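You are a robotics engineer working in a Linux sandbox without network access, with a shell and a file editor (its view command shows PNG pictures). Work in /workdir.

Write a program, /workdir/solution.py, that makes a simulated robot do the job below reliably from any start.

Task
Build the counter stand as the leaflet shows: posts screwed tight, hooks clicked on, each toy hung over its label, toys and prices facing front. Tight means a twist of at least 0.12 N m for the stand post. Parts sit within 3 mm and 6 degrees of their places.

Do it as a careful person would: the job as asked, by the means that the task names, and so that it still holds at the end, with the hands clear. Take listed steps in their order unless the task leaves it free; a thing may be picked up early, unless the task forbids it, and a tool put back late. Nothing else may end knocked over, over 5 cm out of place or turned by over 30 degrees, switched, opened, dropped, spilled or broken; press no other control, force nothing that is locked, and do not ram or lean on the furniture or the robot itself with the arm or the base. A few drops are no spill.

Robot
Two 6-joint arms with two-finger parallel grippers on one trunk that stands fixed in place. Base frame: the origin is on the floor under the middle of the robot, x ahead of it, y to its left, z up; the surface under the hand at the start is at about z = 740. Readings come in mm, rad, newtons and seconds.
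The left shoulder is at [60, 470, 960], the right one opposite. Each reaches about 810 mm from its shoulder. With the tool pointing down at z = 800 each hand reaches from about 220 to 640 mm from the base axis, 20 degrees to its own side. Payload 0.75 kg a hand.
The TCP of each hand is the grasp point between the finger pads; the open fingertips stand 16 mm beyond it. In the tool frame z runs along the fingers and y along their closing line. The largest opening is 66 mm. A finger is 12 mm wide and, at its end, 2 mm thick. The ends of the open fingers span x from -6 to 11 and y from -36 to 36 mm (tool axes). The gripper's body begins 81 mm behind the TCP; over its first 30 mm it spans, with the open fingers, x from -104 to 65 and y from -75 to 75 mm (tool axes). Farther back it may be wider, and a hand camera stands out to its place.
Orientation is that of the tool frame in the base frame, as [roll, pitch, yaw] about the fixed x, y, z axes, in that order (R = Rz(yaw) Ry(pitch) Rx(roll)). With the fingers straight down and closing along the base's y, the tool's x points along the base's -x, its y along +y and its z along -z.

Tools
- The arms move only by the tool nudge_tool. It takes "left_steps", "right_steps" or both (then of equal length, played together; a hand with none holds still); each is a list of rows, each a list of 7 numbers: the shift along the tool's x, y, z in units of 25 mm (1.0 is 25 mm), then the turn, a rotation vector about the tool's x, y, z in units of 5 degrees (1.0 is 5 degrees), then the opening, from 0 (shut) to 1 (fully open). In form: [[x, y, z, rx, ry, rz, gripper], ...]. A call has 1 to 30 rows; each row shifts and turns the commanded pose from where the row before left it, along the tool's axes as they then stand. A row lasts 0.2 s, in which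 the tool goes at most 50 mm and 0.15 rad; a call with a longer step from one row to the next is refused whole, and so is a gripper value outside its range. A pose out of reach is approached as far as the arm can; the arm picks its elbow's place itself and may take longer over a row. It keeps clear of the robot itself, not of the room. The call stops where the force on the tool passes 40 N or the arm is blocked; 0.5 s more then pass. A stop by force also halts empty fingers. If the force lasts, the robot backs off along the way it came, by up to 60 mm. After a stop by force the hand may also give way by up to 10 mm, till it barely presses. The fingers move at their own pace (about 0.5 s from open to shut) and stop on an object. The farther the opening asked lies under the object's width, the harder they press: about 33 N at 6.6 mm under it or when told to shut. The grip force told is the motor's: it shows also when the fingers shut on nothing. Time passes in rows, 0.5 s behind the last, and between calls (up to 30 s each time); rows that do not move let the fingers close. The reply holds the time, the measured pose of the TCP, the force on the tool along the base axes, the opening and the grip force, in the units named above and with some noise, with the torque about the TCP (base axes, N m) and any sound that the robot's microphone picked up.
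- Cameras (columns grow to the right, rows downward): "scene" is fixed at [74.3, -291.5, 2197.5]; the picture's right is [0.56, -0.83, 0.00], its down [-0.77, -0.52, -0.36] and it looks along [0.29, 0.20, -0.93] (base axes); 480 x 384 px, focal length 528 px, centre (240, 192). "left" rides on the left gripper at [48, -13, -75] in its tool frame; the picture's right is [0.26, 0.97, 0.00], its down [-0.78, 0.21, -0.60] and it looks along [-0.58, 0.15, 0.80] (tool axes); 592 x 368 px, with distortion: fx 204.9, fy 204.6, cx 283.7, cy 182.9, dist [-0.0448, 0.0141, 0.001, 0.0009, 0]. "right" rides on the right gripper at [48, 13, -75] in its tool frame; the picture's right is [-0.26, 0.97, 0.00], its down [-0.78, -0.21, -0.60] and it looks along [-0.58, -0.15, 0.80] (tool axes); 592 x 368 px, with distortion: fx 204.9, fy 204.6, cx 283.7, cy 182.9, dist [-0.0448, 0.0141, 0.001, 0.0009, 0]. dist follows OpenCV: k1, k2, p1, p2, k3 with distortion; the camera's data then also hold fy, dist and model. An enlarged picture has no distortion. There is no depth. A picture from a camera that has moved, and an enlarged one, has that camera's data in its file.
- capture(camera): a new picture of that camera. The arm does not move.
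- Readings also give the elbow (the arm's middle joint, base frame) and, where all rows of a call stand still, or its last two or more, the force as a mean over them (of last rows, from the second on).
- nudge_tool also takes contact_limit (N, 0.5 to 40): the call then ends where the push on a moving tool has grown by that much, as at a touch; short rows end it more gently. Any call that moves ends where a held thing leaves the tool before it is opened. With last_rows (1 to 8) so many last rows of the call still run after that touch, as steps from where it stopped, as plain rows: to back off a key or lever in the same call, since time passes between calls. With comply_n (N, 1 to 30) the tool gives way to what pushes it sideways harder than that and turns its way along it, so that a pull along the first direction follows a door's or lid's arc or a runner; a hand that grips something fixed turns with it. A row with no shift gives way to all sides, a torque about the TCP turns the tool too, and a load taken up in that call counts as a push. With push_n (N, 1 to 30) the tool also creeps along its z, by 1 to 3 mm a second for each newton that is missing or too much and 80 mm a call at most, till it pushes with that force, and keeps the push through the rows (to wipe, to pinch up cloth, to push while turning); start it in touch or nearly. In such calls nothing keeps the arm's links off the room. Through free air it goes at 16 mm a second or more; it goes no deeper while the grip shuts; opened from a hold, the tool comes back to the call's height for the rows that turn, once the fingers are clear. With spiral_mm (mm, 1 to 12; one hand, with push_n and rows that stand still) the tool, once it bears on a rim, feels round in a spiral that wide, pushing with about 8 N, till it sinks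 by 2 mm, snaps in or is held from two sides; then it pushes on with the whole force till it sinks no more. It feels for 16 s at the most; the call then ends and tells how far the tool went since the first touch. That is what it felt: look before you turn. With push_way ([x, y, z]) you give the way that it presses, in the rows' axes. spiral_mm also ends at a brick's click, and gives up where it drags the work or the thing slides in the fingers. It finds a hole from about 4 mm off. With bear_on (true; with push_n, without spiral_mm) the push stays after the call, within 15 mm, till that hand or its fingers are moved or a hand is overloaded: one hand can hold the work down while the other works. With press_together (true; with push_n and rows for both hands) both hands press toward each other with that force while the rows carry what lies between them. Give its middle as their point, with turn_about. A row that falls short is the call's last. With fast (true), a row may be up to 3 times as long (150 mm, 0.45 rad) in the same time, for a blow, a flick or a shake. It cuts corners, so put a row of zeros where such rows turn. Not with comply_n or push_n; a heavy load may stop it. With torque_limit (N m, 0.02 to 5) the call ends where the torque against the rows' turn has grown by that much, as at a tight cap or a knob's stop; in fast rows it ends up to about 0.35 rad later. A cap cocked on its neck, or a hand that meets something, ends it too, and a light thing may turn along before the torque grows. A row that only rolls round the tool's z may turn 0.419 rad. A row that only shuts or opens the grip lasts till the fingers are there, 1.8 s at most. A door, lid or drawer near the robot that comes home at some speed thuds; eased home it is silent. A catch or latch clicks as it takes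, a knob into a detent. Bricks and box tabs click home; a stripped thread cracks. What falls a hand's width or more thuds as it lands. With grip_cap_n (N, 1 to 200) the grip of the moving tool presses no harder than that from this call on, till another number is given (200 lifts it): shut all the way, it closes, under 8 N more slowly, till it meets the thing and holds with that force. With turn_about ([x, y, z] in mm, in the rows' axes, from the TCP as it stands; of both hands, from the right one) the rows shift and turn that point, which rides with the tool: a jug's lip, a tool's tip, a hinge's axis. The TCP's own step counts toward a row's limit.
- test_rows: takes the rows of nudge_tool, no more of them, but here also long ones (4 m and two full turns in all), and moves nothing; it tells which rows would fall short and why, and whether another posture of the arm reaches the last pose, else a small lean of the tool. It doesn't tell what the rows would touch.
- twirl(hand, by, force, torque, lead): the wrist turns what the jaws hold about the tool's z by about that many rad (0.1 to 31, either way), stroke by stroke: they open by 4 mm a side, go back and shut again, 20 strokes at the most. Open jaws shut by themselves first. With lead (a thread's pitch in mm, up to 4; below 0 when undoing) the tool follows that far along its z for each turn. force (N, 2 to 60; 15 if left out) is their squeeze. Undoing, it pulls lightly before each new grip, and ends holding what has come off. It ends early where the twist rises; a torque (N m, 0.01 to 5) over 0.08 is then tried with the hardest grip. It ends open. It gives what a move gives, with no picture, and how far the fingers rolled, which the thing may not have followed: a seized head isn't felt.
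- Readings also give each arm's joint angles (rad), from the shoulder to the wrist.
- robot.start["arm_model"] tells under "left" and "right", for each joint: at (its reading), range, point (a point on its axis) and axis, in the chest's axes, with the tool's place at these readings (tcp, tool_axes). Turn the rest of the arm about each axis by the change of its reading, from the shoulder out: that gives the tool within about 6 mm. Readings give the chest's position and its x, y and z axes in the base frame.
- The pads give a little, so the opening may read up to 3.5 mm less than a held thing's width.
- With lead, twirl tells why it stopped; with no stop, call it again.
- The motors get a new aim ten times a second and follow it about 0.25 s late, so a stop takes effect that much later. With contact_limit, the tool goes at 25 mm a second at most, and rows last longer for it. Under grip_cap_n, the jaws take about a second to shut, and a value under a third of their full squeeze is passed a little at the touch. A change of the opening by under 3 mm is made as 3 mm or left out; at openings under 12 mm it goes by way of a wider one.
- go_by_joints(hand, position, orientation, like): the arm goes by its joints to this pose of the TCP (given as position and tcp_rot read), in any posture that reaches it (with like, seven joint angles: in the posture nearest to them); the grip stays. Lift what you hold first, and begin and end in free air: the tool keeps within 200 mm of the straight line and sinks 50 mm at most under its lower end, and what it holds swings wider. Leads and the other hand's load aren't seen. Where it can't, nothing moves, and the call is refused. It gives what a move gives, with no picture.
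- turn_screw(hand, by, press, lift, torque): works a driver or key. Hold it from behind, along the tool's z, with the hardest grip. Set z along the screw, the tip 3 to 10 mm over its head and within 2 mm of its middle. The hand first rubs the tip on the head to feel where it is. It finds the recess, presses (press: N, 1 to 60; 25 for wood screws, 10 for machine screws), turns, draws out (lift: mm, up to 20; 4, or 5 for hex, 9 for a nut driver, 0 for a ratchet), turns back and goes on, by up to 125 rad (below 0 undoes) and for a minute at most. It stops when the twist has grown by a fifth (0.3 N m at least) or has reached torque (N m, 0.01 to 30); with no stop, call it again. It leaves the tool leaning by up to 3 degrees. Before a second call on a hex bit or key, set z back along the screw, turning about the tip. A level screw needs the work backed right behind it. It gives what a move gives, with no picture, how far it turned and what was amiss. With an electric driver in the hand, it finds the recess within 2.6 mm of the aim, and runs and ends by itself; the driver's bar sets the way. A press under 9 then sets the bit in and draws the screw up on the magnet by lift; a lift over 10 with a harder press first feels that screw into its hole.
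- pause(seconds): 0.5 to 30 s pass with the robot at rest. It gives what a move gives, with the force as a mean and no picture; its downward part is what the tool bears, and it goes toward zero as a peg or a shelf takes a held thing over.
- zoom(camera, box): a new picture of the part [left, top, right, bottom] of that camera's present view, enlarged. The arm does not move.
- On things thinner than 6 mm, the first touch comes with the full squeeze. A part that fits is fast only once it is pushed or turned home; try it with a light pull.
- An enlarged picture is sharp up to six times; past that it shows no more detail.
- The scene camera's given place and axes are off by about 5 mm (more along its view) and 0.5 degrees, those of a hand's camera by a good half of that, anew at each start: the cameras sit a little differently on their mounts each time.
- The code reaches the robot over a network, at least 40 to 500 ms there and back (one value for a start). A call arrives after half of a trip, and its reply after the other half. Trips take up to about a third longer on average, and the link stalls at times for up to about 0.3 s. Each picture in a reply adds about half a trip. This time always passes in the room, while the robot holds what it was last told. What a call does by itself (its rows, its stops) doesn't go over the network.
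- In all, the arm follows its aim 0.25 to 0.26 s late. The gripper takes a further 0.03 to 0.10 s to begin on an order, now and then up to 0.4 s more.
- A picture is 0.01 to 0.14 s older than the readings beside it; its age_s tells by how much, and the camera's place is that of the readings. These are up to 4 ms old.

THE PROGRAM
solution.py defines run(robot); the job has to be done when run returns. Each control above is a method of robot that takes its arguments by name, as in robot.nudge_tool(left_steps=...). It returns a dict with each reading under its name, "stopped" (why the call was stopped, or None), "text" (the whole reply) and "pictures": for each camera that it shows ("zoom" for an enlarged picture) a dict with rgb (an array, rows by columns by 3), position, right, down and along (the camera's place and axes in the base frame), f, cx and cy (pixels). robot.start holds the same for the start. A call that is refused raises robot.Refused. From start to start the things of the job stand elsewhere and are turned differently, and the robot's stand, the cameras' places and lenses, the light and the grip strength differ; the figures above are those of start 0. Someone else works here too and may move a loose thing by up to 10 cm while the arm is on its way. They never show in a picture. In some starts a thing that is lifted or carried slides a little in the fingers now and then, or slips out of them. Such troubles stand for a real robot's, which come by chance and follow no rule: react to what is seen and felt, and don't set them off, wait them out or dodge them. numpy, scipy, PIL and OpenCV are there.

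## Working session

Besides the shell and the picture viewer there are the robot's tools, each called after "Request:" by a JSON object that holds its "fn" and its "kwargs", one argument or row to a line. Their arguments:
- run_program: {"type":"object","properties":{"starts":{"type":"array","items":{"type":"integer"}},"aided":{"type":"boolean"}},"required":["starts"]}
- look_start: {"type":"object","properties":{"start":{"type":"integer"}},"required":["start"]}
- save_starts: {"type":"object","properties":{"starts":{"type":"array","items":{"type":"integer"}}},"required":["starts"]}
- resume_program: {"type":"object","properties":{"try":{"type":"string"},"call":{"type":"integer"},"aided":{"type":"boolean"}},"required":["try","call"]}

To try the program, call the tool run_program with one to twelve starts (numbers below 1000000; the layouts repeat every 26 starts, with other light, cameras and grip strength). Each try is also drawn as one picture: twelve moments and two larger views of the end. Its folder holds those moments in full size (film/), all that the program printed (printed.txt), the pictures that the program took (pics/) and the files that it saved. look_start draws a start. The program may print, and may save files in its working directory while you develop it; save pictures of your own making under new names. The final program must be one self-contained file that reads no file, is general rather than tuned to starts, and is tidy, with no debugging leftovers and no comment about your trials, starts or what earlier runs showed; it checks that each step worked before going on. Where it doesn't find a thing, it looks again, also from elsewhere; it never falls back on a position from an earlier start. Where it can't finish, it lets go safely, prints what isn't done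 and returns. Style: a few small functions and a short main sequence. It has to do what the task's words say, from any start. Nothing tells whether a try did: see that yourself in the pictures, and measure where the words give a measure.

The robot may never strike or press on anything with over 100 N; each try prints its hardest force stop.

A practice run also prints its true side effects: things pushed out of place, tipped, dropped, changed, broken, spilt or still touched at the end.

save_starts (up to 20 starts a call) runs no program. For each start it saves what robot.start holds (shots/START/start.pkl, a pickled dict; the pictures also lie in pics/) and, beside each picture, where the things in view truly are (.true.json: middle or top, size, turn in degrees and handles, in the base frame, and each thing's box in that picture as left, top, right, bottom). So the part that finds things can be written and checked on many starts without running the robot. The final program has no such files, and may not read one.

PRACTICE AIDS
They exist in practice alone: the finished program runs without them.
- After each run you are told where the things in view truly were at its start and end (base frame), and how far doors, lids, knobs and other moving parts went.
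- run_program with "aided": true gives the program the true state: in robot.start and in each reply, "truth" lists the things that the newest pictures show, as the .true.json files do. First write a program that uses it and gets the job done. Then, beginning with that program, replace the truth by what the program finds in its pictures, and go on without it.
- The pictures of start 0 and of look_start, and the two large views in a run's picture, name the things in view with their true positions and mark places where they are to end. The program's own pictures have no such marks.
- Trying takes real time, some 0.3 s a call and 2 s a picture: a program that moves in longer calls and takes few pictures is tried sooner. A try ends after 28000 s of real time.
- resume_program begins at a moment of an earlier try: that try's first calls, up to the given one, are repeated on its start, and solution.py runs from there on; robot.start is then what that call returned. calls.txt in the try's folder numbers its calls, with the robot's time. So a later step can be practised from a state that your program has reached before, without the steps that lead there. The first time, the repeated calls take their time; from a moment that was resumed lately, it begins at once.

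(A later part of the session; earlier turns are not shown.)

Request:
{"fn": "run_program", "kwargs": {
  "starts": [170,171,172,173,174,175,176,177,178,179,180,181]
}}

```text
start 170: the program ran to its end; ended at 2635 s after 1352 calls; force stops 0; side effects: none; picture: runs/061_start170/film.png
truly, at the start (base frame, mm): stand base middle [498.0, 40.0, 752.0], turned -86.0 degrees; hook bar middle [347.0, 41.0, 765.0], turned 84.0 degrees; yellow toy card middle [601.0, 518.0, 751.0], turned 113.0 degrees; blue toy card middle [424.0, 554.0, 751.0], turned 161.0 degrees; green toy card middle [261.0, 461.0, 755.0], turned -165.0 degrees; pink toy card middle [349.0, 543.0, 766.0], turned 127.0 degrees; price ticket holder middle [355.0, -407.0, 753.0], turned 81.0 degrees; price ticket holder middle [437.0, -246.0, 753.0], turned -16.0 degrees; price ticket holder middle [452.0, -328.0, 753.0], turned -111.0 degrees; price ticket holder middle [392.0, -380.0, 753.0], turned 88.0 degrees; header sign middle [256.0, 104.0, 770.0], turned -94.0 degrees; stand post middle [454.0, 369.0, 864.0], turned -79.0 degrees; stand post middle [468.0, 294.0, 864.0], turned -79.0 degrees; display hook middle [535.0, -242.0, 782.0], turned -90.0 degrees; display hook middle [535.0, -288.0, 782.0], turned -90.0 degrees; display hook middle [535.0, -334.0, 782.0], turned -90.0 degrees
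truly, at the end (base frame, mm): stand base middle [498.0, 41.0, 752.0], turned -87.0 degrees; hook bar middle [538.0, 43.0, 917.0], turned -87.0 degrees; yellow toy card middle [477.0, 168.0, 853.0], turned -88.0 degrees; blue toy card middle [484.0, 83.0, 853.0], turned -87.0 degrees; green toy card middle [489.0, -2.0, 853.0], turned -87.0 degrees; pink toy card middle [493.0, -87.0, 853.0], turned -86.0 degrees; price ticket holder middle [444.0, 80.0, 940.0], turned -87.0 degrees; price ticket holder middle [454.0, -90.0, 940.0], turned -86.0 degrees; price ticket holder middle [439.0, 166.0, 940.0], turned -87.0 degrees; price ticket holder middle [449.0, -5.0, 940.0], turned -87.0 degrees; header sign middle [540.0, 43.0, 977.0], turned -87.0 degrees; stand post middle [550.0, -128.0, 862.0], turned -69.0 degrees; stand post middle [530.0, 215.0, 862.0], turned -107.0 degrees; display hook middle [482.0, 168.0, 918.0], turned -87.0 degrees; display hook middle [487.0, 83.0, 918.0], turned -87.0 degrees; display hook middle [492.0, -2.0, 918.0], turned -87.0 degrees
Mishap: stopped in row 10 (right hand): the held thing left the tool; the commanded pose is now the measured one
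The stand is built.

start 171: the program ran to its end; ended at 2984 s after 1555 calls; force stops 0; side effects: none; picture: runs/061_start171/film.png
truly, at the start (base frame, mm): stand base middle [541.0, 140.0, 752.0], turned -95.0 degrees; hook bar middle [381.0, 148.0, 765.0], turned -78.0 degrees; yellow toy card middle [339.0, 579.0, 751.0], turned -37.0 degrees; blue toy card middle [603.0, 583.0, 751.0], turned -123.0 degrees; green toy card middle [314.0, 466.0, 754.0], turned -95.0 degrees; pink toy card middle [480.0, 540.0, 751.0], turned -178.0 degrees; price ticket holder middle [354.0, -357.0, 753.0], turned 138.0 degrees; price ticket holder middle [360.0, -188.0, 753.0], turned -101.0 degrees; price ticket holder middle [361.0, -87.0, 753.0], turned 8.0 degrees; price ticket holder middle [428.0, -131.0, 753.0], turned 65.0 degrees; header sign middle [297.0, 67.0, 770.0], turned -88.0 degrees; stand post middle [585.0, 463.0, 864.0], turned -90.0 degrees; stand post middle [585.0, 387.0, 864.0], turned -90.0 degrees; display hook middle [562.0, -128.0, 770.0], turned -122.0 degrees; display hook middle [566.0, -189.0, 782.0], turned -96.0 degrees; display hook middle [561.0, -235.0, 782.0], turned -96.0 degrees
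truly, at the end (base frame, mm): stand base middle [466.0, 44.0, 752.0], turned -101.0 degrees; hook bar middle [505.0, 36.0, 917.0], turned -101.0 degrees; yellow toy card middle [479.0, 171.0, 853.0], turned -102.0 degrees; blue toy card middle [462.0, 88.0, 853.0], turned -101.0 degrees; green toy card middle [447.0, 5.0, 853.0], turned -101.0 degrees; pink toy card middle [429.0, -79.0, 853.0], turned -101.0 degrees; price ticket holder middle [440.0, 178.0, 940.0], turned -101.0 degrees; price ticket holder middle [408.0, 11.0, 940.0], turned -101.0 degrees; price ticket holder middle [392.0, -71.0, 940.0], turned -101.0 degrees; price ticket holder middle [424.0, 95.0, 940.0], turned -101.0 degrees; header sign middle [507.0, 36.0, 977.0], turned -101.0 degrees; stand post middle [474.0, -133.0, 862.0], turned -103.0 degrees; stand post middle [540.0, 205.0, 862.0], turned -118.0 degrees; display hook middle [433.0, -80.0, 918.0], turned -101.0 degrees; display hook middle [482.0, 171.0, 918.0], turned -101.0 degrees; display hook middle [466.0, 87.0, 918.0], turned -101.0 degrees
Mishap: no hand gets at the base
Mishap: no hand gets at the base
Mishap: no hand gets at the base
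Mishap: no hand gets at the base
The stand is built.

start 172: the program ran to its end; ended at 4153 s after 1735 calls; force stops 0; side effects: none; picture: runs/061_start172/film.png
truly, at the start (base frame, mm): stand base middle [559.0, 52.0, 752.0], turned -94.0 degrees; hook bar middle [417.0, -204.0, 765.0], turned -98.0 degrees; yellow toy card middle [481.0, 473.0, 751.0], turned -117.0 degrees; blue toy card middle [298.0, 345.0, 751.0], turned -27.0 degrees; green toy card middle [507.0, 318.0, 751.0], turned -83.0 degrees; pink toy card middle [701.0, 492.0, 751.0], turned 58.0 degrees; price ticket holder middle [297.0, -367.0, 753.0], turned -84.0 degrees; price ticket holder middle [618.0, -439.0, 753.0], turned 18.0 degrees; price ticket holder middle [333.0, -269.0, 753.0], turned 38.0 degrees; header sign middle [331.0, 46.0, 770.0], turned -87.0 degrees; stand post middle [665.0, 384.0, 864.0], turned -112.0 degrees; stand post middle [637.0, 313.0, 864.0], turned -112.0 degrees; display hook middle [557.0, -244.0, 782.0], turned -73.0 degrees; display hook middle [571.0, -288.0, 782.0], turned -73.0 degrees; display hook middle [584.0, -332.0, 782.0], turned -73.0 degrees; display hook middle [597.0, -376.0, 782.0], turned -73.0 degrees
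truly, at the end (base frame, mm): stand base middle [509.0, 66.0, 752.0], turned -79.0 degrees; hook bar middle [549.0, 73.0, 917.0], turned -79.0 degrees; yellow toy card middle [473.0, 188.0, 853.0], turned -80.0 degrees; blue toy card middle [489.0, 105.0, 853.0], turned -80.0 degrees; green toy card middle [506.0, 22.0, 853.0], turned -79.0 degrees; pink toy card middle [521.0, -62.0, 853.0], turned -79.0 degrees; price ticket holder middle [483.0, -69.0, 940.0], turned -79.0 degrees; price ticket holder middle [436.0, 182.0, 940.0], turned -79.0 degrees; price ticket holder middle [467.0, 15.0, 940.0], turned -79.0 degrees; price ticket holder middle [452.0, 98.0, 940.0], turned -79.0 degrees; header sign middle [551.0, 73.0, 977.0], turned -80.0 degrees; stand post middle [582.0, -96.0, 862.0], turned 125.0 degrees; stand post middle [519.0, 242.0, 862.0], turned -40.0 degrees; display hook middle [478.0, 189.0, 918.0], turned -79.0 degrees; display hook middle [493.0, 106.0, 918.0], turned -79.0 degrees; display hook middle [509.0, 22.0, 918.0], turned -79.0 degrees
Mishap: the hook does not show in the fingers
Mishap: the hook is not where it was
Mishap: the hook does not sit in its seat
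Mishap: the right arm cannot follow a straight line here
The stand is built.

start 173: the program ran to its end; ended at 3929 s after 1835 calls; force stops 0; side effects: none; picture: runs/061_start173/film.png
truly, at the start (base frame, mm): stand base middle [533.0, 124.0, 752.0], turned 89.0 degrees; hook bar middle [424.0, 114.0, 765.0], turned -91.0 degrees; yellow toy card middle [432.0, 638.0, 751.0], turned 143.0 degrees; blue toy card middle [329.0, 337.0, 756.0], turned 39.0 degrees; green toy card middle [753.0, 276.0, 751.0], turned -95.0 degrees; pink toy card middle [496.0, 500.0, 751.0], turned -13.0 degrees; price ticket holder middle [408.0, -401.0, 753.0], turned -116.0 degrees; price ticket holder middle [384.0, -74.0, 753.0], turned 88.0 degrees; price ticket holder middle [354.0, 40.0, 753.0], turned -77.0 degrees; header sign middle [308.0, 64.0, 770.0], turned -88.0 degrees; stand post middle [585.0, 463.0, 864.0], turned -90.0 degrees; stand post middle [585.0, 387.0, 864.0], turned -90.0 degrees; display hook middle [593.0, -85.0, 750.0], turned -168.0 degrees; display hook middle [597.0, -215.0, 782.0], turned -75.0 degrees; display hook middle [609.0, -259.0, 782.0], turned -75.0 degrees; display hook middle [620.0, -304.0, 782.0], turned -75.0 degrees
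truly, at the end (base frame, mm): stand base middle [498.0, 78.0, 752.0], turned -77.0 degrees; hook bar middle [537.0, 87.0, 917.0], turned -77.0 degrees; yellow toy card middle [459.0, 200.0, 853.0], turned -78.0 degrees; blue toy card middle [477.0, 117.0, 853.0], turned -78.0 degrees; green toy card middle [497.0, 35.0, 853.0], turned -77.0 degrees; pink toy card middle [516.0, -49.0, 853.0], turned -78.0 degrees; price ticket holder middle [439.0, 108.0, 940.0], turned -77.0 degrees; price ticket holder middle [458.0, 26.0, 940.0], turned -77.0 degrees; price ticket holder middle [477.0, -57.0, 940.0], turned -77.0 degrees; price ticket holder middle [420.0, 191.0, 940.0], turned -77.0 degrees; header sign middle [539.0, 88.0, 977.0], turned 103.0 degrees; stand post middle [577.0, -80.0, 862.0], turned -96.0 degrees; stand post middle [501.0, 255.0, 862.0], turned -94.0 degrees; display hook middle [518.0, -48.0, 918.0], turned -77.0 degrees; display hook middle [462.0, 201.0, 918.0], turned -77.0 degrees; display hook middle [481.0, 118.0, 918.0], turned -77.0 degrees
Mishap: the hook does not click on
Mishap: no hand gets at the toy card
Mishap: no hand gets at the toy card
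Mishap: no hand gets at the toy card
Mishap: the right hand is held up
The stand is built.

start 174: the program ran to its end; ended at 2304 s after 1199 calls; force stops 0; side effects: none; picture: runs/061_start174/film.png
truly, at the start (base frame, mm): stand base middle [467.0, -68.0, 752.0], turned -92.0 degrees; hook bar middle [362.0, -100.0, 765.0], turned -89.0 degrees; yellow toy card middle [639.0, 280.0, 751.0], turned 165.0 degrees; blue toy card middle [286.0, 266.0, 757.0], turned 156.0 degrees; green toy card middle [632.0, 70.0, 751.0], turned 96.0 degrees; pink toy card middle [430.0, 312.0, 751.0], turned -138.0 degrees; price ticket holder middle [355.0, -343.0, 753.0], turned 50.0 degrees; price ticket holder middle [405.0, -422.0, 753.0], turned -83.0 degrees; price ticket holder middle [633.0, -166.0, 753.0], turned 49.0 degrees; price ticket holder middle [252.0, -369.0, 753.0], turned -119.0 degrees; header sign middle [263.0, -77.0, 770.0], turned 97.0 degrees; stand post middle [535.0, 313.0, 864.0], turned -90.0 degrees; stand post middle [535.0, 237.0, 864.0], turned -90.0 degrees; display hook middle [558.0, -326.0, 782.0], turned -95.0 degrees; display hook middle [555.0, -372.0, 782.0], turned -95.0 degrees; display hook middle [551.0, -418.0, 782.0], turned -95.0 degrees
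truly, at the end (base frame, mm): stand base middle [471.0, -68.0, 752.0], turned -92.0 degrees; hook bar middle [510.0, -69.0, 917.0], turned -92.0 degrees; yellow toy card middle [461.0, 60.0, 853.0], turned -91.0 degrees; blue toy card middle [461.0, -25.0, 853.0], turned -93.0 degrees; green toy card middle [457.0, -110.0, 853.0], turned -92.0 degrees; pink toy card middle [456.0, -195.0, 853.0], turned -91.0 degrees; price ticket holder middle [423.0, 61.0, 940.0], turned -92.0 degrees; price ticket holder middle [421.0, -24.0, 940.0], turned -92.0 degrees; price ticket holder middle [415.0, -193.0, 940.0], turned -92.0 degrees; price ticket holder middle [417.0, -109.0, 940.0], turned -92.0 degrees; header sign middle [513.0, -69.0, 977.0], turned 88.0 degrees; stand post middle [507.0, -241.0, 862.0], turned -172.0 degrees; stand post middle [518.0, 103.0, 862.0], turned -113.0 degrees; display hook middle [466.0, 60.0, 918.0], turned -92.0 degrees; display hook middle [463.0, -25.0, 918.0], turned -92.0 degrees; display hook middle [458.0, -195.0, 918.0], turned -92.0 degrees
Mishap: the toy card is not where it was
The stand is built.

start 175: the program ran to its end; ended at 2774 s after 1457 calls; force stops 0; side effects: none; picture: runs/061_start175/film.png
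truly, at the start (base frame, mm): stand base middle [531.0, 7.0, 752.0], turned 87.0 degrees; hook bar middle [394.0, -27.0, 765.0], turned 89.0 degrees; yellow toy card middle [465.0, 281.0, 751.0], turned -106.0 degrees; blue toy card middle [480.0, 499.0, 751.0], turned -47.0 degrees; green toy card middle [259.0, 384.0, 754.0], turned -76.0 degrees; pink toy card middle [277.0, 470.0, 754.0], turned -160.0 degrees; price ticket holder middle [320.0, -31.0, 753.0], turned -109.0 degrees; price ticket holder middle [385.0, -298.0, 753.0], turned -45.0 degrees; price ticket holder middle [316.0, -424.0, 753.0], turned -3.0 degrees; price ticket holder middle [314.0, -182.0, 753.0], turned 132.0 degrees; header sign middle [260.0, 41.0, 770.0], turned -88.0 degrees; stand post middle [609.0, 359.0, 864.0], turned -107.0 degrees; stand post middle [587.0, 286.0, 864.0], turned -107.0 degrees; display hook middle [573.0, -234.0, 766.0], turned 103.0 degrees; display hook middle [525.0, -305.0, 782.0], turned -96.0 degrees; display hook middle [520.0, -351.0, 782.0], turned -96.0 degrees
truly, at the end (base frame, mm): stand base middle [481.0, 17.0, 752.0], turned -102.0 degrees; hook bar middle [520.0, 8.0, 917.0], turned -102.0 degrees; yellow toy card middle [496.0, 144.0, 853.0], turned -103.0 degrees; blue toy card middle [479.0, 60.0, 853.0], turned -102.0 degrees; green toy card middle [460.0, -22.0, 853.0], turned -102.0 degrees; pink toy card middle [441.0, -106.0, 853.0], turned -102.0 degrees; price ticket holder middle [403.0, -97.0, 940.0], turned -102.0 degrees; price ticket holder middle [440.0, 70.0, 940.0], turned -102.0 degrees; price ticket holder middle [458.0, 152.0, 940.0], turned -102.0 degrees; price ticket holder middle [421.0, -14.0, 940.0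], turned -102.0 degrees; header sign middle [522.0, 8.0, 977.0], turned -103.0 degrees; stand post middle [485.0, -160.0, 862.0], turned -102.0 degrees; stand post middle [559.0, 176.0, 862.0], turned -115.0 degrees; display hook middle [463.0, -23.0, 918.0], turned -103.0 degrees; display hook middle [500.0, 143.0, 918.0], turned -102.0 degrees; display hook middle [482.0, 60.0, 918.0], turned -102.0 degrees
Mishap: stopped in row 10 (right hand): the held thing left the tool; the commanded pose is now the measured one
Mishap: stopped in row 1 (left hand): the held thing left the tool; the commanded pose is now the measured one
Mishap: the toy card is not where it was
The stand is built.

start 176: the program ran to its end; ended at 2573 s after 1360 calls; force stops 0; side effects: none; picture: runs/061_start176/film.png
truly, at the start (base frame, mm): stand base middle [564.0, 37.0, 752.0], turned -89.0 degrees; hook bar middle [429.0, 98.0, 765.0], turned -97.0 degrees; yellow toy card middle [380.0, 555.0, 751.0], turned -67.0 degrees; blue toy card middle [318.0, 330.0, 755.0], turned -25.0 degrees; green toy card middle [581.0, 505.0, 751.0], turned -165.0 degrees; pink toy card middle [566.0, 320.0, 751.0], turned -85.0 degrees; price ticket holder middle [386.0, -396.0, 753.0], turned -51.0 degrees; price ticket holder middle [414.0, -307.0, 753.0], turned -72.0 degrees; price ticket holder middle [556.0, -429.0, 753.0], turned 155.0 degrees; price ticket holder middle [332.0, -364.0, 753.0], turned 92.0 degrees; header sign middle [308.0, -52.0, 770.0], turned 82.0 degrees; stand post middle [708.0, 299.0, 864.0], turned -105.0 degrees; stand post middle [688.0, 226.0, 864.0], turned -105.0 degrees; display hook middle [581.0, -203.0, 782.0], turned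 -102.0 degrees; display hook middle [571.0, -248.0, 782.0], turned -102.0 degrees; display hook middle [561.0, -293.0, 782.0], turned -102.0 degrees
truly, at the end (base frame, mm): stand base middle [520.0, 66.0, 752.0], turned -81.0 degrees; hook bar middle [560.0, 72.0, 917.0], turned -81.0 degrees; yellow toy card middle [488.0, 190.0, 853.0], turned -81.0 degrees; blue toy card middle [504.0, 106.0, 853.0], turned -81.0 degrees; green toy card middle [516.0, 22.0, 853.0], turned -81.0 degrees; pink toy card middle [527.0, -62.0, 853.0], turned -80.0 degrees; price ticket holder middle [476.0, 16.0, 940.0], turned -81.0 degrees; price ticket holder middle [490.0, -68.0, 940.0], turned -81.0 degrees; price ticket holder middle [464.0, 100.0, 940.0], turned -81.0 degrees; price ticket holder middle [451.0, 184.0, 940.0], turned -81.0 degrees; header sign middle [562.0, 72.0, 977.0], turned 99.0 degrees; stand post middle [589.0, -98.0, 862.0], turned 141.0 degrees; stand post middle [535.0, 242.0, 862.0], turned -85.0 degrees; display hook middle [492.0, 190.0, 918.0], turned -81.0 degrees; display hook middle [505.0, 107.0, 918.0], turned -81.0 degrees; display hook middle [519.0, 23.0, 918.0], turned -81.0 degrees
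The stand is built.

start 177: the program ran to its end; ended at 3369 s after 1451 calls; force stops 0; side effects: none; picture: runs/061_start177/film.png
truly, at the start (base frame, mm): stand base middle [525.0, -50.0, 752.0], turned -90.0 degrees; hook bar middle [410.0, -50.0, 765.0], turned -90.0 degrees; yellow toy card middle [685.0, 230.0, 751.0], turned -174.0 degrees; blue toy card middle [386.0, 428.0, 752.0], turned 34.0 degrees; green toy card middle [271.0, 207.0, 751.0], turned 92.0 degrees; pink toy card middle [458.0, 420.0, 751.0], turned 150.0 degrees; price ticket holder middle [329.0, -289.0, 753.0], turned -174.0 degrees; price ticket holder middle [392.0, -362.0, 753.0], turned -170.0 degrees; price ticket holder middle [455.0, -449.0, 753.0], turned 139.0 degrees; price ticket holder middle [630.0, -227.0, 753.0], turned 58.0 degrees; header sign middle [322.0, -50.0, 770.0], turned -90.0 degrees; stand post middle [585.0, 313.0, 864.0], turned -90.0 degrees; stand post middle [585.0, 237.0, 864.0], turned -90.0 degrees; display hook middle [556.0, -316.0, 782.0], turned -90.0 degrees; display hook middle [556.0, -362.0, 782.0], turned -90.0 degrees; display hook middle [556.0, -408.0, 782.0], turned -90.0 degrees
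truly, at the end (base frame, mm): stand base middle [501.0, -56.0, 752.0], turned -97.0 degrees; hook bar middle [541.0, -61.0, 917.0], turned -97.0 degrees; yellow toy card middle [506.0, 72.0, 853.0], turned -97.0 degrees; blue toy card middle [495.0, -13.0, 853.0], turned -96.0 degrees; green toy card middle [483.0, -97.0, 853.0], turned -97.0 degrees; pink toy card middle [473.0, -181.0, 853.0], turned -97.0 degrees; price ticket holder middle [455.0, -8.0, 940.0], turned -97.0 degrees; price ticket holder middle [445.0, -92.0, 940.0], turned -98.0 degrees; price ticket holder middle [465.0, 76.0, 940.0], turned -97.0 degrees; price ticket holder middle [435.0, -176.0, 940.0], turned -97.0 degrees; header sign middle [543.0, -62.0, 977.0], turned -97.0 degrees; stand post middle [522.0, -232.0, 862.0], turned 61.0 degrees; stand post middle [564.0, 109.0, 862.0], turned -177.0 degrees; display hook middle [509.0, 71.0, 918.0], turned -97.0 degrees; display hook middle [498.0, -13.0, 918.0], turned -97.0 degrees; display hook middle [488.0, -98.0, 918.0], turned -97.0 degrees
Mishap: the hook does not click on
Mishap: the toy card is not where it was
Mishap: the price holder does not sit in its seat
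The stand is built.

start 178: the program ran to its end; ended at 2969 s after 1482 calls; force stops 0; side effects: none; picture: runs/061_start178/film.png
truly, at the start (base frame, mm): stand base middle [676.0, 176.0, 752.0], turned 175.0 degrees; hook bar middle [436.0, 46.0, 765.0], turned -86.0 degrees; yellow toy card middle [446.0, 579.0, 751.0], turned -69.0 degrees; blue toy card middle [393.0, 43.0, 752.0], turned 56.0 degrees; green toy card middle [486.0, 432.0, 770.0], turned -95.0 degrees; pink toy card middle [535.0, 439.0, 751.0], turned 175.0 degrees; price ticket holder middle [582.0, -443.0, 753.0], turned -176.0 degrees; price ticket holder middle [367.0, -66.0, 753.0], turned 74.0 degrees; price ticket holder middle [413.0, -236.0, 753.0], turned 118.0 degrees; price ticket holder middle [570.0, -125.0, 753.0], turned 128.0 degrees; header sign middle [298.0, 166.0, 770.0], turned -93.0 degrees; stand post middle [623.0, 428.0, 864.0], turned -75.0 degrees; stand post middle [642.0, 354.0, 864.0], turned -75.0 degrees; display hook middle [567.0, -196.0, 782.0], turned -110.0 degrees; display hook middle [551.0, -239.0, 782.0], turned -110.0 degrees; display hook middle [535.0, -283.0, 782.0], turned -110.0 degrees
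truly, at the end (base frame, mm): stand base middle [468.0, 47.0, 752.0], turned -103.0 degrees; hook bar middle [507.0, 38.0, 917.0], turned -103.0 degrees; yellow toy card middle [485.0, 174.0, 853.0], turned -103.0 degrees; blue toy card middle [467.0, 91.0, 853.0], turned -103.0 degrees; green toy card middle [447.0, 8.0, 853.0], turned -103.0 degrees; pink toy card middle [428.0, -75.0, 853.0], turned -102.0 degrees; price ticket holder middle [390.0, -66.0, 940.0], turned -102.0 degrees; price ticket holder middle [409.0, 17.0, 940.0], turned -103.0 degrees; price ticket holder middle [427.0, 100.0, 940.0], turned -102.0 degrees; price ticket holder middle [446.0, 182.0, 940.0], turned -103.0 degrees; header sign middle [509.0, 38.0, 977.0], turned 77.0 degrees; stand post middle [471.0, -130.0, 862.0], turned -165.0 degrees; stand post middle [547.0, 205.0, 862.0], turned -81.0 degrees; display hook middle [488.0, 173.0, 918.0], turned -103.0 degrees; display hook middle [469.0, 90.0, 918.0], turned -103.0 degrees; display hook middle [450.0, 7.0, 918.0], turned -103.0 degrees
Mishap: the left hand is held up
The stand is built.

start 179: the program ran to its end; ended at 2998 s after 1587 calls; force stops 0; side effects: none; picture: runs/061_start179/film.png
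truly, at the start (base frame, mm): stand base middle [540.0, 37.0, 752.0], turned -92.0 degrees; hook bar middle [408.0, 76.0, 765.0], turned -90.0 degrees; yellow toy card middle [287.0, 486.0, 751.0], turned -91.0 degrees; blue toy card middle [535.0, 563.0, 751.0], turned -107.0 degrees; green toy card middle [737.0, 364.0, 751.0], turned 19.0 degrees; pink toy card middle [502.0, 309.0, 751.0], turned 91.0 degrees; price ticket holder middle [510.0, -399.0, 753.0], turned 2.0 degrees; price ticket holder middle [409.0, -220.0, 753.0], turned 115.0 degrees; price ticket holder middle [336.0, -210.0, 753.0], turned 32.0 degrees; price ticket holder middle [412.0, -362.0, 753.0], turned 107.0 degrees; header sign middle [316.0, 59.0, 770.0], turned 81.0 degrees; stand post middle [542.0, 463.0, 864.0], turned -90.0 degrees; stand post middle [542.0, 387.0, 864.0], turned -90.0 degrees; display hook middle [581.0, -162.0, 754.0], turned 88.0 degrees; display hook middle [556.0, -262.0, 782.0], turned -90.0 degrees; display hook middle [556.0, -308.0, 782.0], turned -90.0 degrees
truly, at the end (base frame, mm): stand base middle [499.0, 45.0, 752.0], turned -80.0 degrees; hook bar middle [539.0, 51.0, 917.0], turned -80.0 degrees; yellow toy card middle [466.0, 168.0, 853.0], turned -81.0 degrees; blue toy card middle [480.0, 85.0, 853.0], turned -81.0 degrees; green toy card middle [495.0, 0.0, 853.0], turned -80.0 degrees; pink toy card middle [509.0, -83.0, 853.0], turned -81.0 degrees; price ticket holder middle [470.0, -89.0, 940.0], turned -80.0 degrees; price ticket holder middle [442.0, 78.0, 940.0], turned -80.0 degrees; price ticket holder middle [428.0, 162.0, 940.0], turned -80.0 degrees; price ticket holder middle [456.0, -6.0, 940.0], turned -80.0 degrees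; header sign middle [541.0, 51.0, 977.0], turned 100.0 degrees; stand post middle [569.0, -118.0, 862.0], turned 161.0 degrees; stand post middle [512.0, 221.0, 862.0], turned -119.0 degrees; display hook middle [512.0, -83.0, 918.0], turned -80.0 degrees; display hook middle [469.0, 169.0, 918.0], turned -80.0 degrees; display hook middle [484.0, 85.0, 918.0], turned -80.0 degrees
Mishap: the toy card is not where it was
The stand is built.

start 180: the program ran to its end; ended at 2733 s after 1391 calls; force stops 0; side effects: none; picture: runs/061_start180/film.png
truly, at the start (base frame, mm): stand base middle [460.0, 103.0, 752.0], turned -89.0 degrees; hook bar middle [349.0, 123.0, 765.0], turned -88.0 degrees; yellow toy card middle [689.0, 194.0, 751.0], turned -61.0 degrees; blue toy card middle [425.0, 634.0, 751.0], turned -65.0 degrees; green toy card middle [463.0, 458.0, 751.0], turned -114.0 degrees; pink toy card middle [265.0, 454.0, 755.0], turned 148.0 degrees; price ticket holder middle [266.0, -364.0, 753.0], turned 100.0 degrees; price ticket holder middle [406.0, -275.0, 753.0], turned -155.0 degrees; price ticket holder middle [391.0, -134.0, 753.0], turned 151.0 degrees; price ticket holder middle [405.0, -420.0, 753.0], turned 160.0 degrees; header sign middle [297.0, 18.0, 770.0], turned 90.0 degrees; stand post middle [583.0, 492.0, 864.0], turned -91.0 degrees; stand post middle [581.0, 416.0, 864.0], turned -91.0 degrees; display hook middle [553.0, -156.0, 782.0], turned -86.0 degrees; display hook middle [557.0, -202.0, 782.0], turned -86.0 degrees; display hook middle [560.0, -248.0, 782.0], turned -86.0 degrees
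truly, at the end (base frame, mm): stand base middle [457.0, 104.0, 752.0], turned -89.0 degrees; hook bar middle [497.0, 105.0, 917.0], turned -89.0 degrees; yellow toy card middle [442.0, 231.0, 853.0], turned -89.0 degrees; blue toy card middle [444.0, 147.0, 853.0], turned -89.0 degrees; green toy card middle [447.0, 61.0, 853.0], turned -89.0 degrees; pink toy card middle [448.0, -23.0, 853.0], turned -89.0 degrees; price ticket holder middle [405.0, 145.0, 940.0], turned -89.0 degrees; price ticket holder middle [402.0, 230.0, 940.0], turned -89.0 degrees; price ticket holder middle [407.0, 60.0, 940.0], turned -88.0 degrees; price ticket holder middle [409.0, -24.0, 940.0], turned -89.0 degrees; header sign middle [499.0, 105.0, 977.0], turned 91.0 degrees; stand post middle [503.0, -67.0, 862.0], turned -170.0 degrees; stand post middle [495.0, 277.0, 862.0], turned 151.0 degrees; display hook middle [445.0, 231.0, 918.0], turned -89.0 degrees; display hook middle [447.0, 146.0, 918.0], turned -89.0 degrees; display hook middle [450.0, 61.0, 918.0], turned -88.0 degrees
The stand is built.

start 181: the program ran to its end; ended at 2880 s after 1494 calls; force stops 0; side effects: none; picture: runs/061_start181/film.png
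truly, at the start (base frame, mm): stand base middle [491.0, 70.0, 752.0], turned -88.0 degrees; hook bar middle [349.0, 101.0, 765.0], turned -90.0 degrees; yellow toy card middle [372.0, 595.0, 751.0], turned 137.0 degrees; blue toy card middle [474.0, 433.0, 751.0], turned -5.0 degrees; green toy card middle [446.0, 352.0, 751.0], turned 9.0 degrees; pink toy card middle [259.0, 435.0, 756.0], turned -165.0 degrees; price ticket holder middle [285.0, -331.0, 753.0], turned 135.0 degrees; price ticket holder middle [291.0, -177.0, 753.0], turned -86.0 degrees; price ticket holder middle [235.0, -210.0, 753.0], turned 131.0 degrees; price ticket holder middle [355.0, -197.0, 753.0], turned -29.0 degrees; header sign middle [263.0, 80.0, 770.0], turned -81.0 degrees; stand post middle [604.0, 391.0, 864.0], turned -107.0 degrees; stand post middle [583.0, 318.0, 864.0], turned -107.0 degrees; display hook middle [506.0, -166.0, 782.0], turned -90.0 degrees; display hook middle [506.0, -212.0, 782.0], turned -90.0 degrees; display hook middle [506.0, -258.0, 782.0], turned -90.0 degrees
truly, at the end (base frame, mm): stand base middle [494.0, 70.0, 752.0], turned -88.0 degrees; hook bar middle [534.0, 72.0, 917.0], turned -88.0 degrees; yellow toy card middle [478.0, 198.0, 853.0], turned -88.0 degrees; blue toy card middle [483.0, 113.0, 853.0], turned -88.0 degrees; green toy card middle [484.0, 27.0, 853.0], turned -88.0 degrees; pink toy card middle [487.0, -58.0, 853.0], turned -87.0 degrees; price ticket holder middle [469.0, -34.0, 765.0], turned 152.0 degrees; price ticket holder middle [438.0, 195.0, 940.0], turned -88.0 degrees; price ticket holder middle [448.0, -59.0, 940.0], turned -87.0 degrees; price ticket holder middle [442.0, 112.0, 940.0], turned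 -88.0 degrees; header sign middle [263.0, 80.0, 770.0], turned -81.0 degrees; stand post middle [543.0, -100.0, 862.0], turned -128.0 degrees; stand post middle [529.0, 244.0, 862.0], turned 153.0 degrees; display hook middle [480.0, 197.0, 918.0], turned -88.0 degrees; display hook middle [484.0, 113.0, 918.0], turned -88.0 degrees; display hook middle [487.0, 27.0, 918.0], turned -87.0 degrees
Mishap: the price holder does not sit in its seat
Mishap: the price holder is not where it was
Mishap: the fingers missed the price holder
Mishap: no hand gets at the price holder
Mishap: no hand gets at the price holder
Mishap: no hand gets at the price holder
Mishap: no hand gets at the price holder
Not done: price holder, header
```

```bash
cd /workdir; cat pm pl; ls runs/061_start181/pics | awk -F_ '{print $1}' | sort -nu | tail -260 | tr '\n' ' '
```

```text
#!/usr/bin/env python
# usage: pm RUN from-to ...  montage of the run's own pictures (env C cols, W width)
import sys,glob,json,cv2,os,numpy as np
d='/workdir/runs/'+sys.argv[1]; ims=[]; W=int(os.environ.get('W',400)); C=int(os.environ.get('C',4)); H=int(W*0.66)
for r in sys.argv[2:]:
    a,b=map(int,(r+'-'+r).split('-')[:2])
    for n in range(a,b+1):
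        for f in glob.glob(d+'/pics/%03d_zoom.png'%n):
            j=json.load(open(f[:-3]+'json')); im=cv2.imread(f); k=min(W/im.shape[1],H/im.shape[0]); im=cv2.resize(im,None,fx=k,fy=k,interpolation=cv2.INTER_AREA)
            o=np.zeros((H+1,W+1,3),'u1'); o[:im.shape[0],:im.shape[1]]=im
            cv2.putText(o,'%d %s'%(n,np.round(j['position']).astype(int)),(2,14),0,0.5,(0,255,255),1,cv2.LINE_AA); ims.append(o)
ims=ims[:int(os.environ.get('N',20))]; ims+= [0*ims[0]]*(-len(ims)%C)
cv2.imwrite('/workdir/tmp/m.png',np.vstack([np.hstack(ims[i:i+C]) for i in range(0,len(ims),C)]))
#!/usr/bin/env python
# usage: pl RUN x y r [from] : pictures taken from near that place
import sys,glob,json,numpy as np
x,y,r=map(float,sys.argv[2:5]); a=int(sys.argv[5]) if len(sys.argv)>5 else 0
for n,f in sorted((int(f.split('/')[-1].split('_')[0]),f) for f in glob.glob('/workdir/runs/%s/pics/*_zoom.json'%sys.argv[1])):
    p=json.load(open(f))['position']
    if n>=a and np.hypot(p[0]-x,p[1]-y)<r and p[2]<1500: print(n,np.round(p).astype(int),end='; ')
1080 1083 1084 1087 1088 1089 1093 1094 1095 1096 1097 1098 1099 1100 1101 1102 1103 1104 1105 1106 1107 1110 1113 1116 1118 1125 1126 1129 1131 1141 1142 1143 1144 1145 1149 1150 1151 1153 1154 1158 1159 1161 1162 1166 1167 1169 1170 1175 1176 1179 1180 1181 1185 1187 1194 1195 1199 1202 1212 1213 1214 1215 1216 1219 1220 1221 1226 1227 1229 1230 1232 1233 1235 1236 1238 1239 1242 1243 1244 1249 1251 1258 1259 1262 1264 1276 1278 1279 1280 1281 1282 1287 1288 1289 1292 1293 1296 1297 1302 1304 1310 1311 1312 1313 1314 1318 1319 1320 1322 1323 1325 1326 1329 1330 1335 1338 1346 1347 1348 1349 1350 1356 1357 1358 1363 1364 1366 1367 1369 1370 1373 1374 1376 1378 1379 1381 1382 1384 1386 1387 1388 1389 1394 1395 1396 1397 1399 1400 1401 1402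 1405 1407 1414 1415 1416 1417 1418 1420 1421 1422 1424 1425 1427 1428 1431 1432 1436 1437 1438 1439 1440 1441 1442 1443 1444 1445 1446 1447 1448 1449 1450 1451 1452 1453 1454 1455 1456 1459 1461 1463 1465 1468 1470 1473 1476 1483 1484 1485 1486 1488 1489 1490 1491 1492 1493 1494 1495 1496 1497 1498 1499 1500 1501 1502 1503 1504 1505 1506 1507 1508 1510 1512 1514 1516 1518 1521 1524 1526 1527 1528 1529 1530 1531 1532 1533 1534 1535 1536 1537 1538 1539 1540 1541 1542 1544 1545 1546 1547 1548 1549 1550 1551 1553 1555 1556 1558 1560 1561 1564 1566 
```

View /workdir/runs/061_start181/film.png

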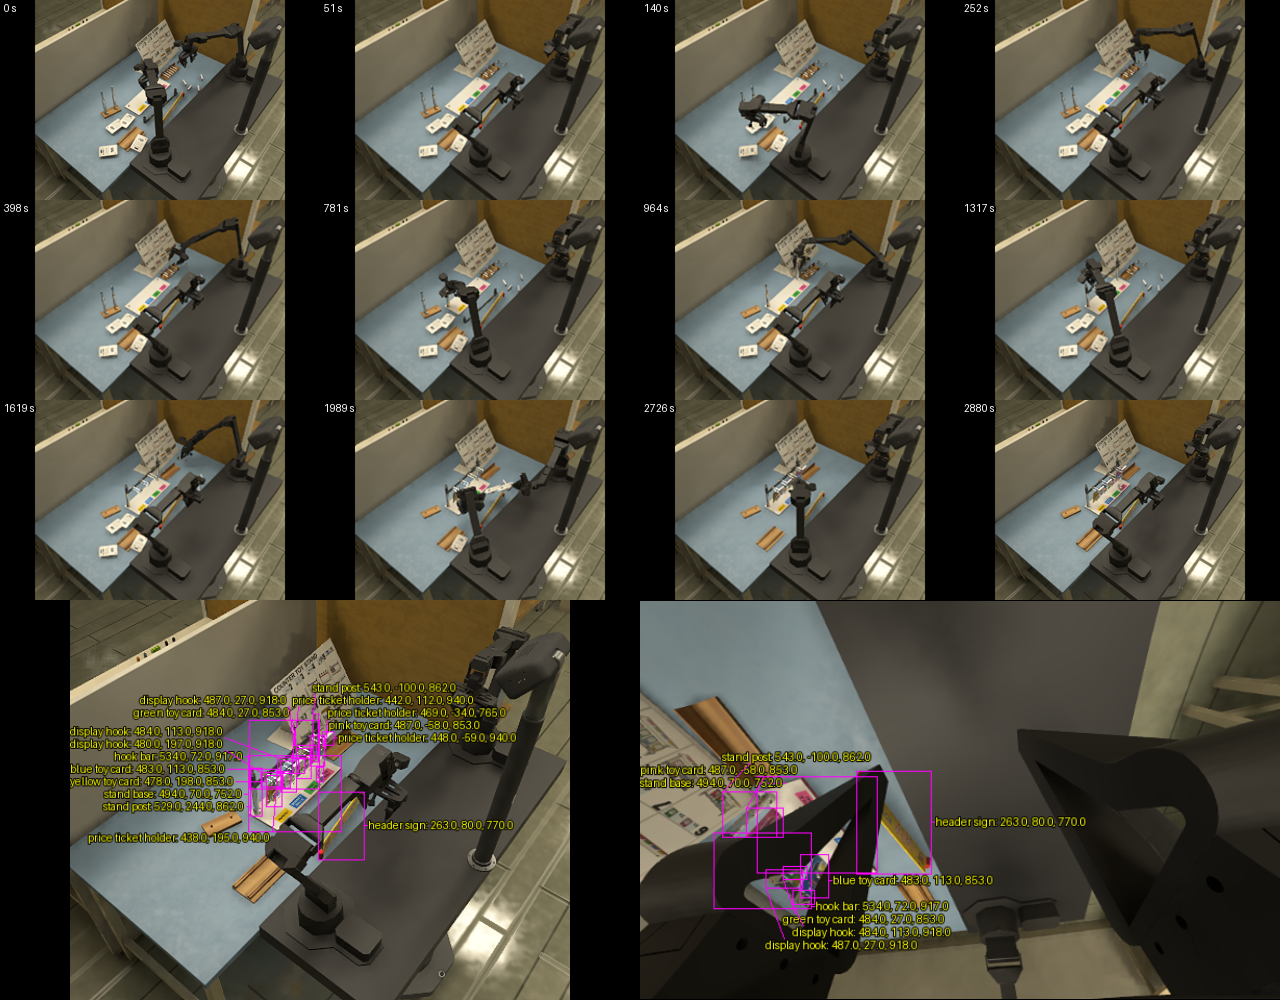

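```bash
cd /workdir && N=24 ./pm 061_start181 1414-1436 1459-1476
```

```text
(no output)
```

View /workdir/tmp/m.png

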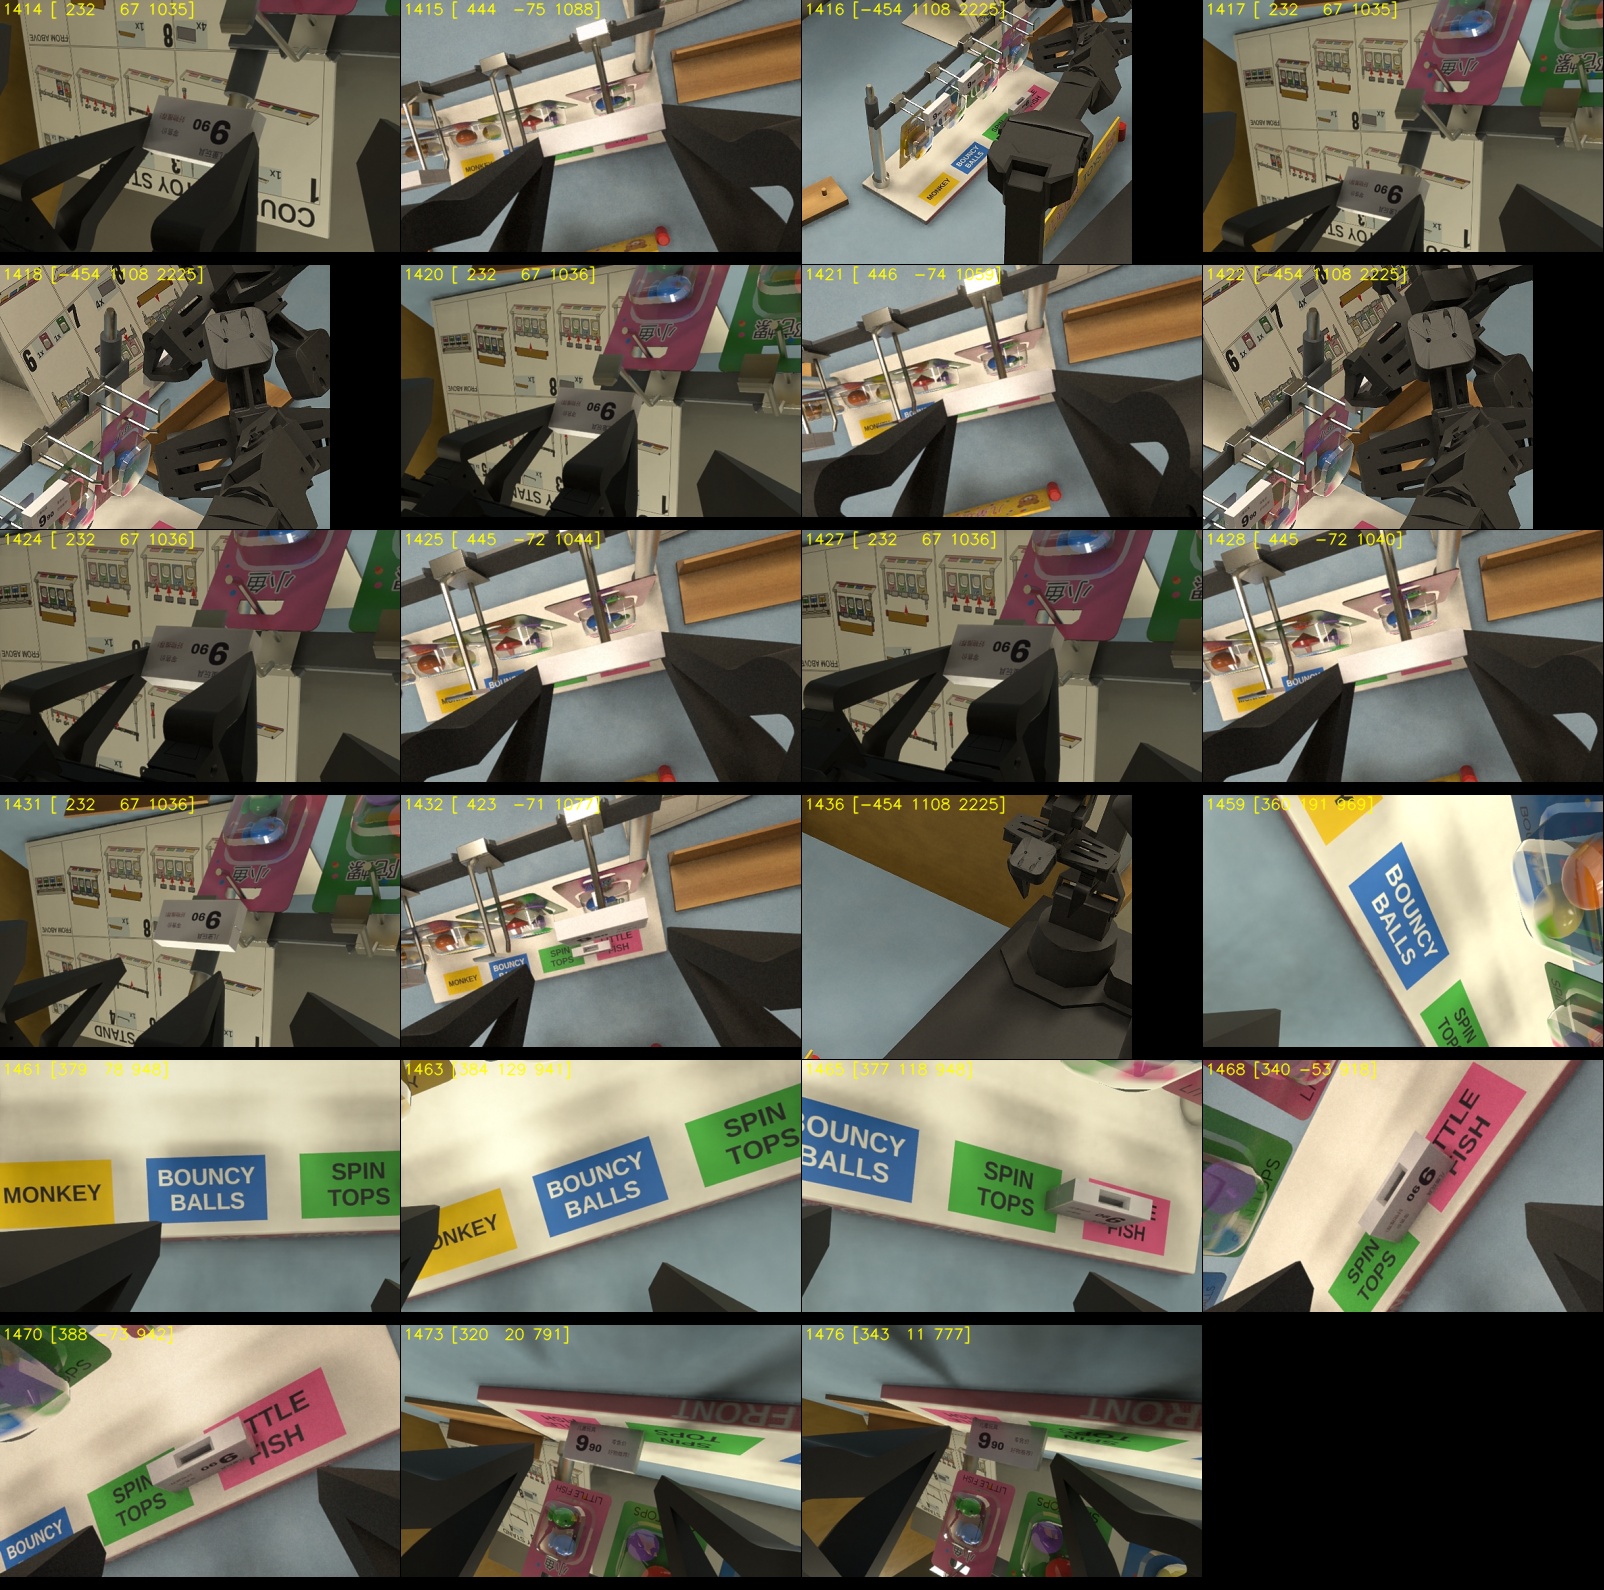

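```bash
cd /workdir && N=24 ./pm 061_start181 1346-1347 1349 1356-1384
```

```text
(no output)
```

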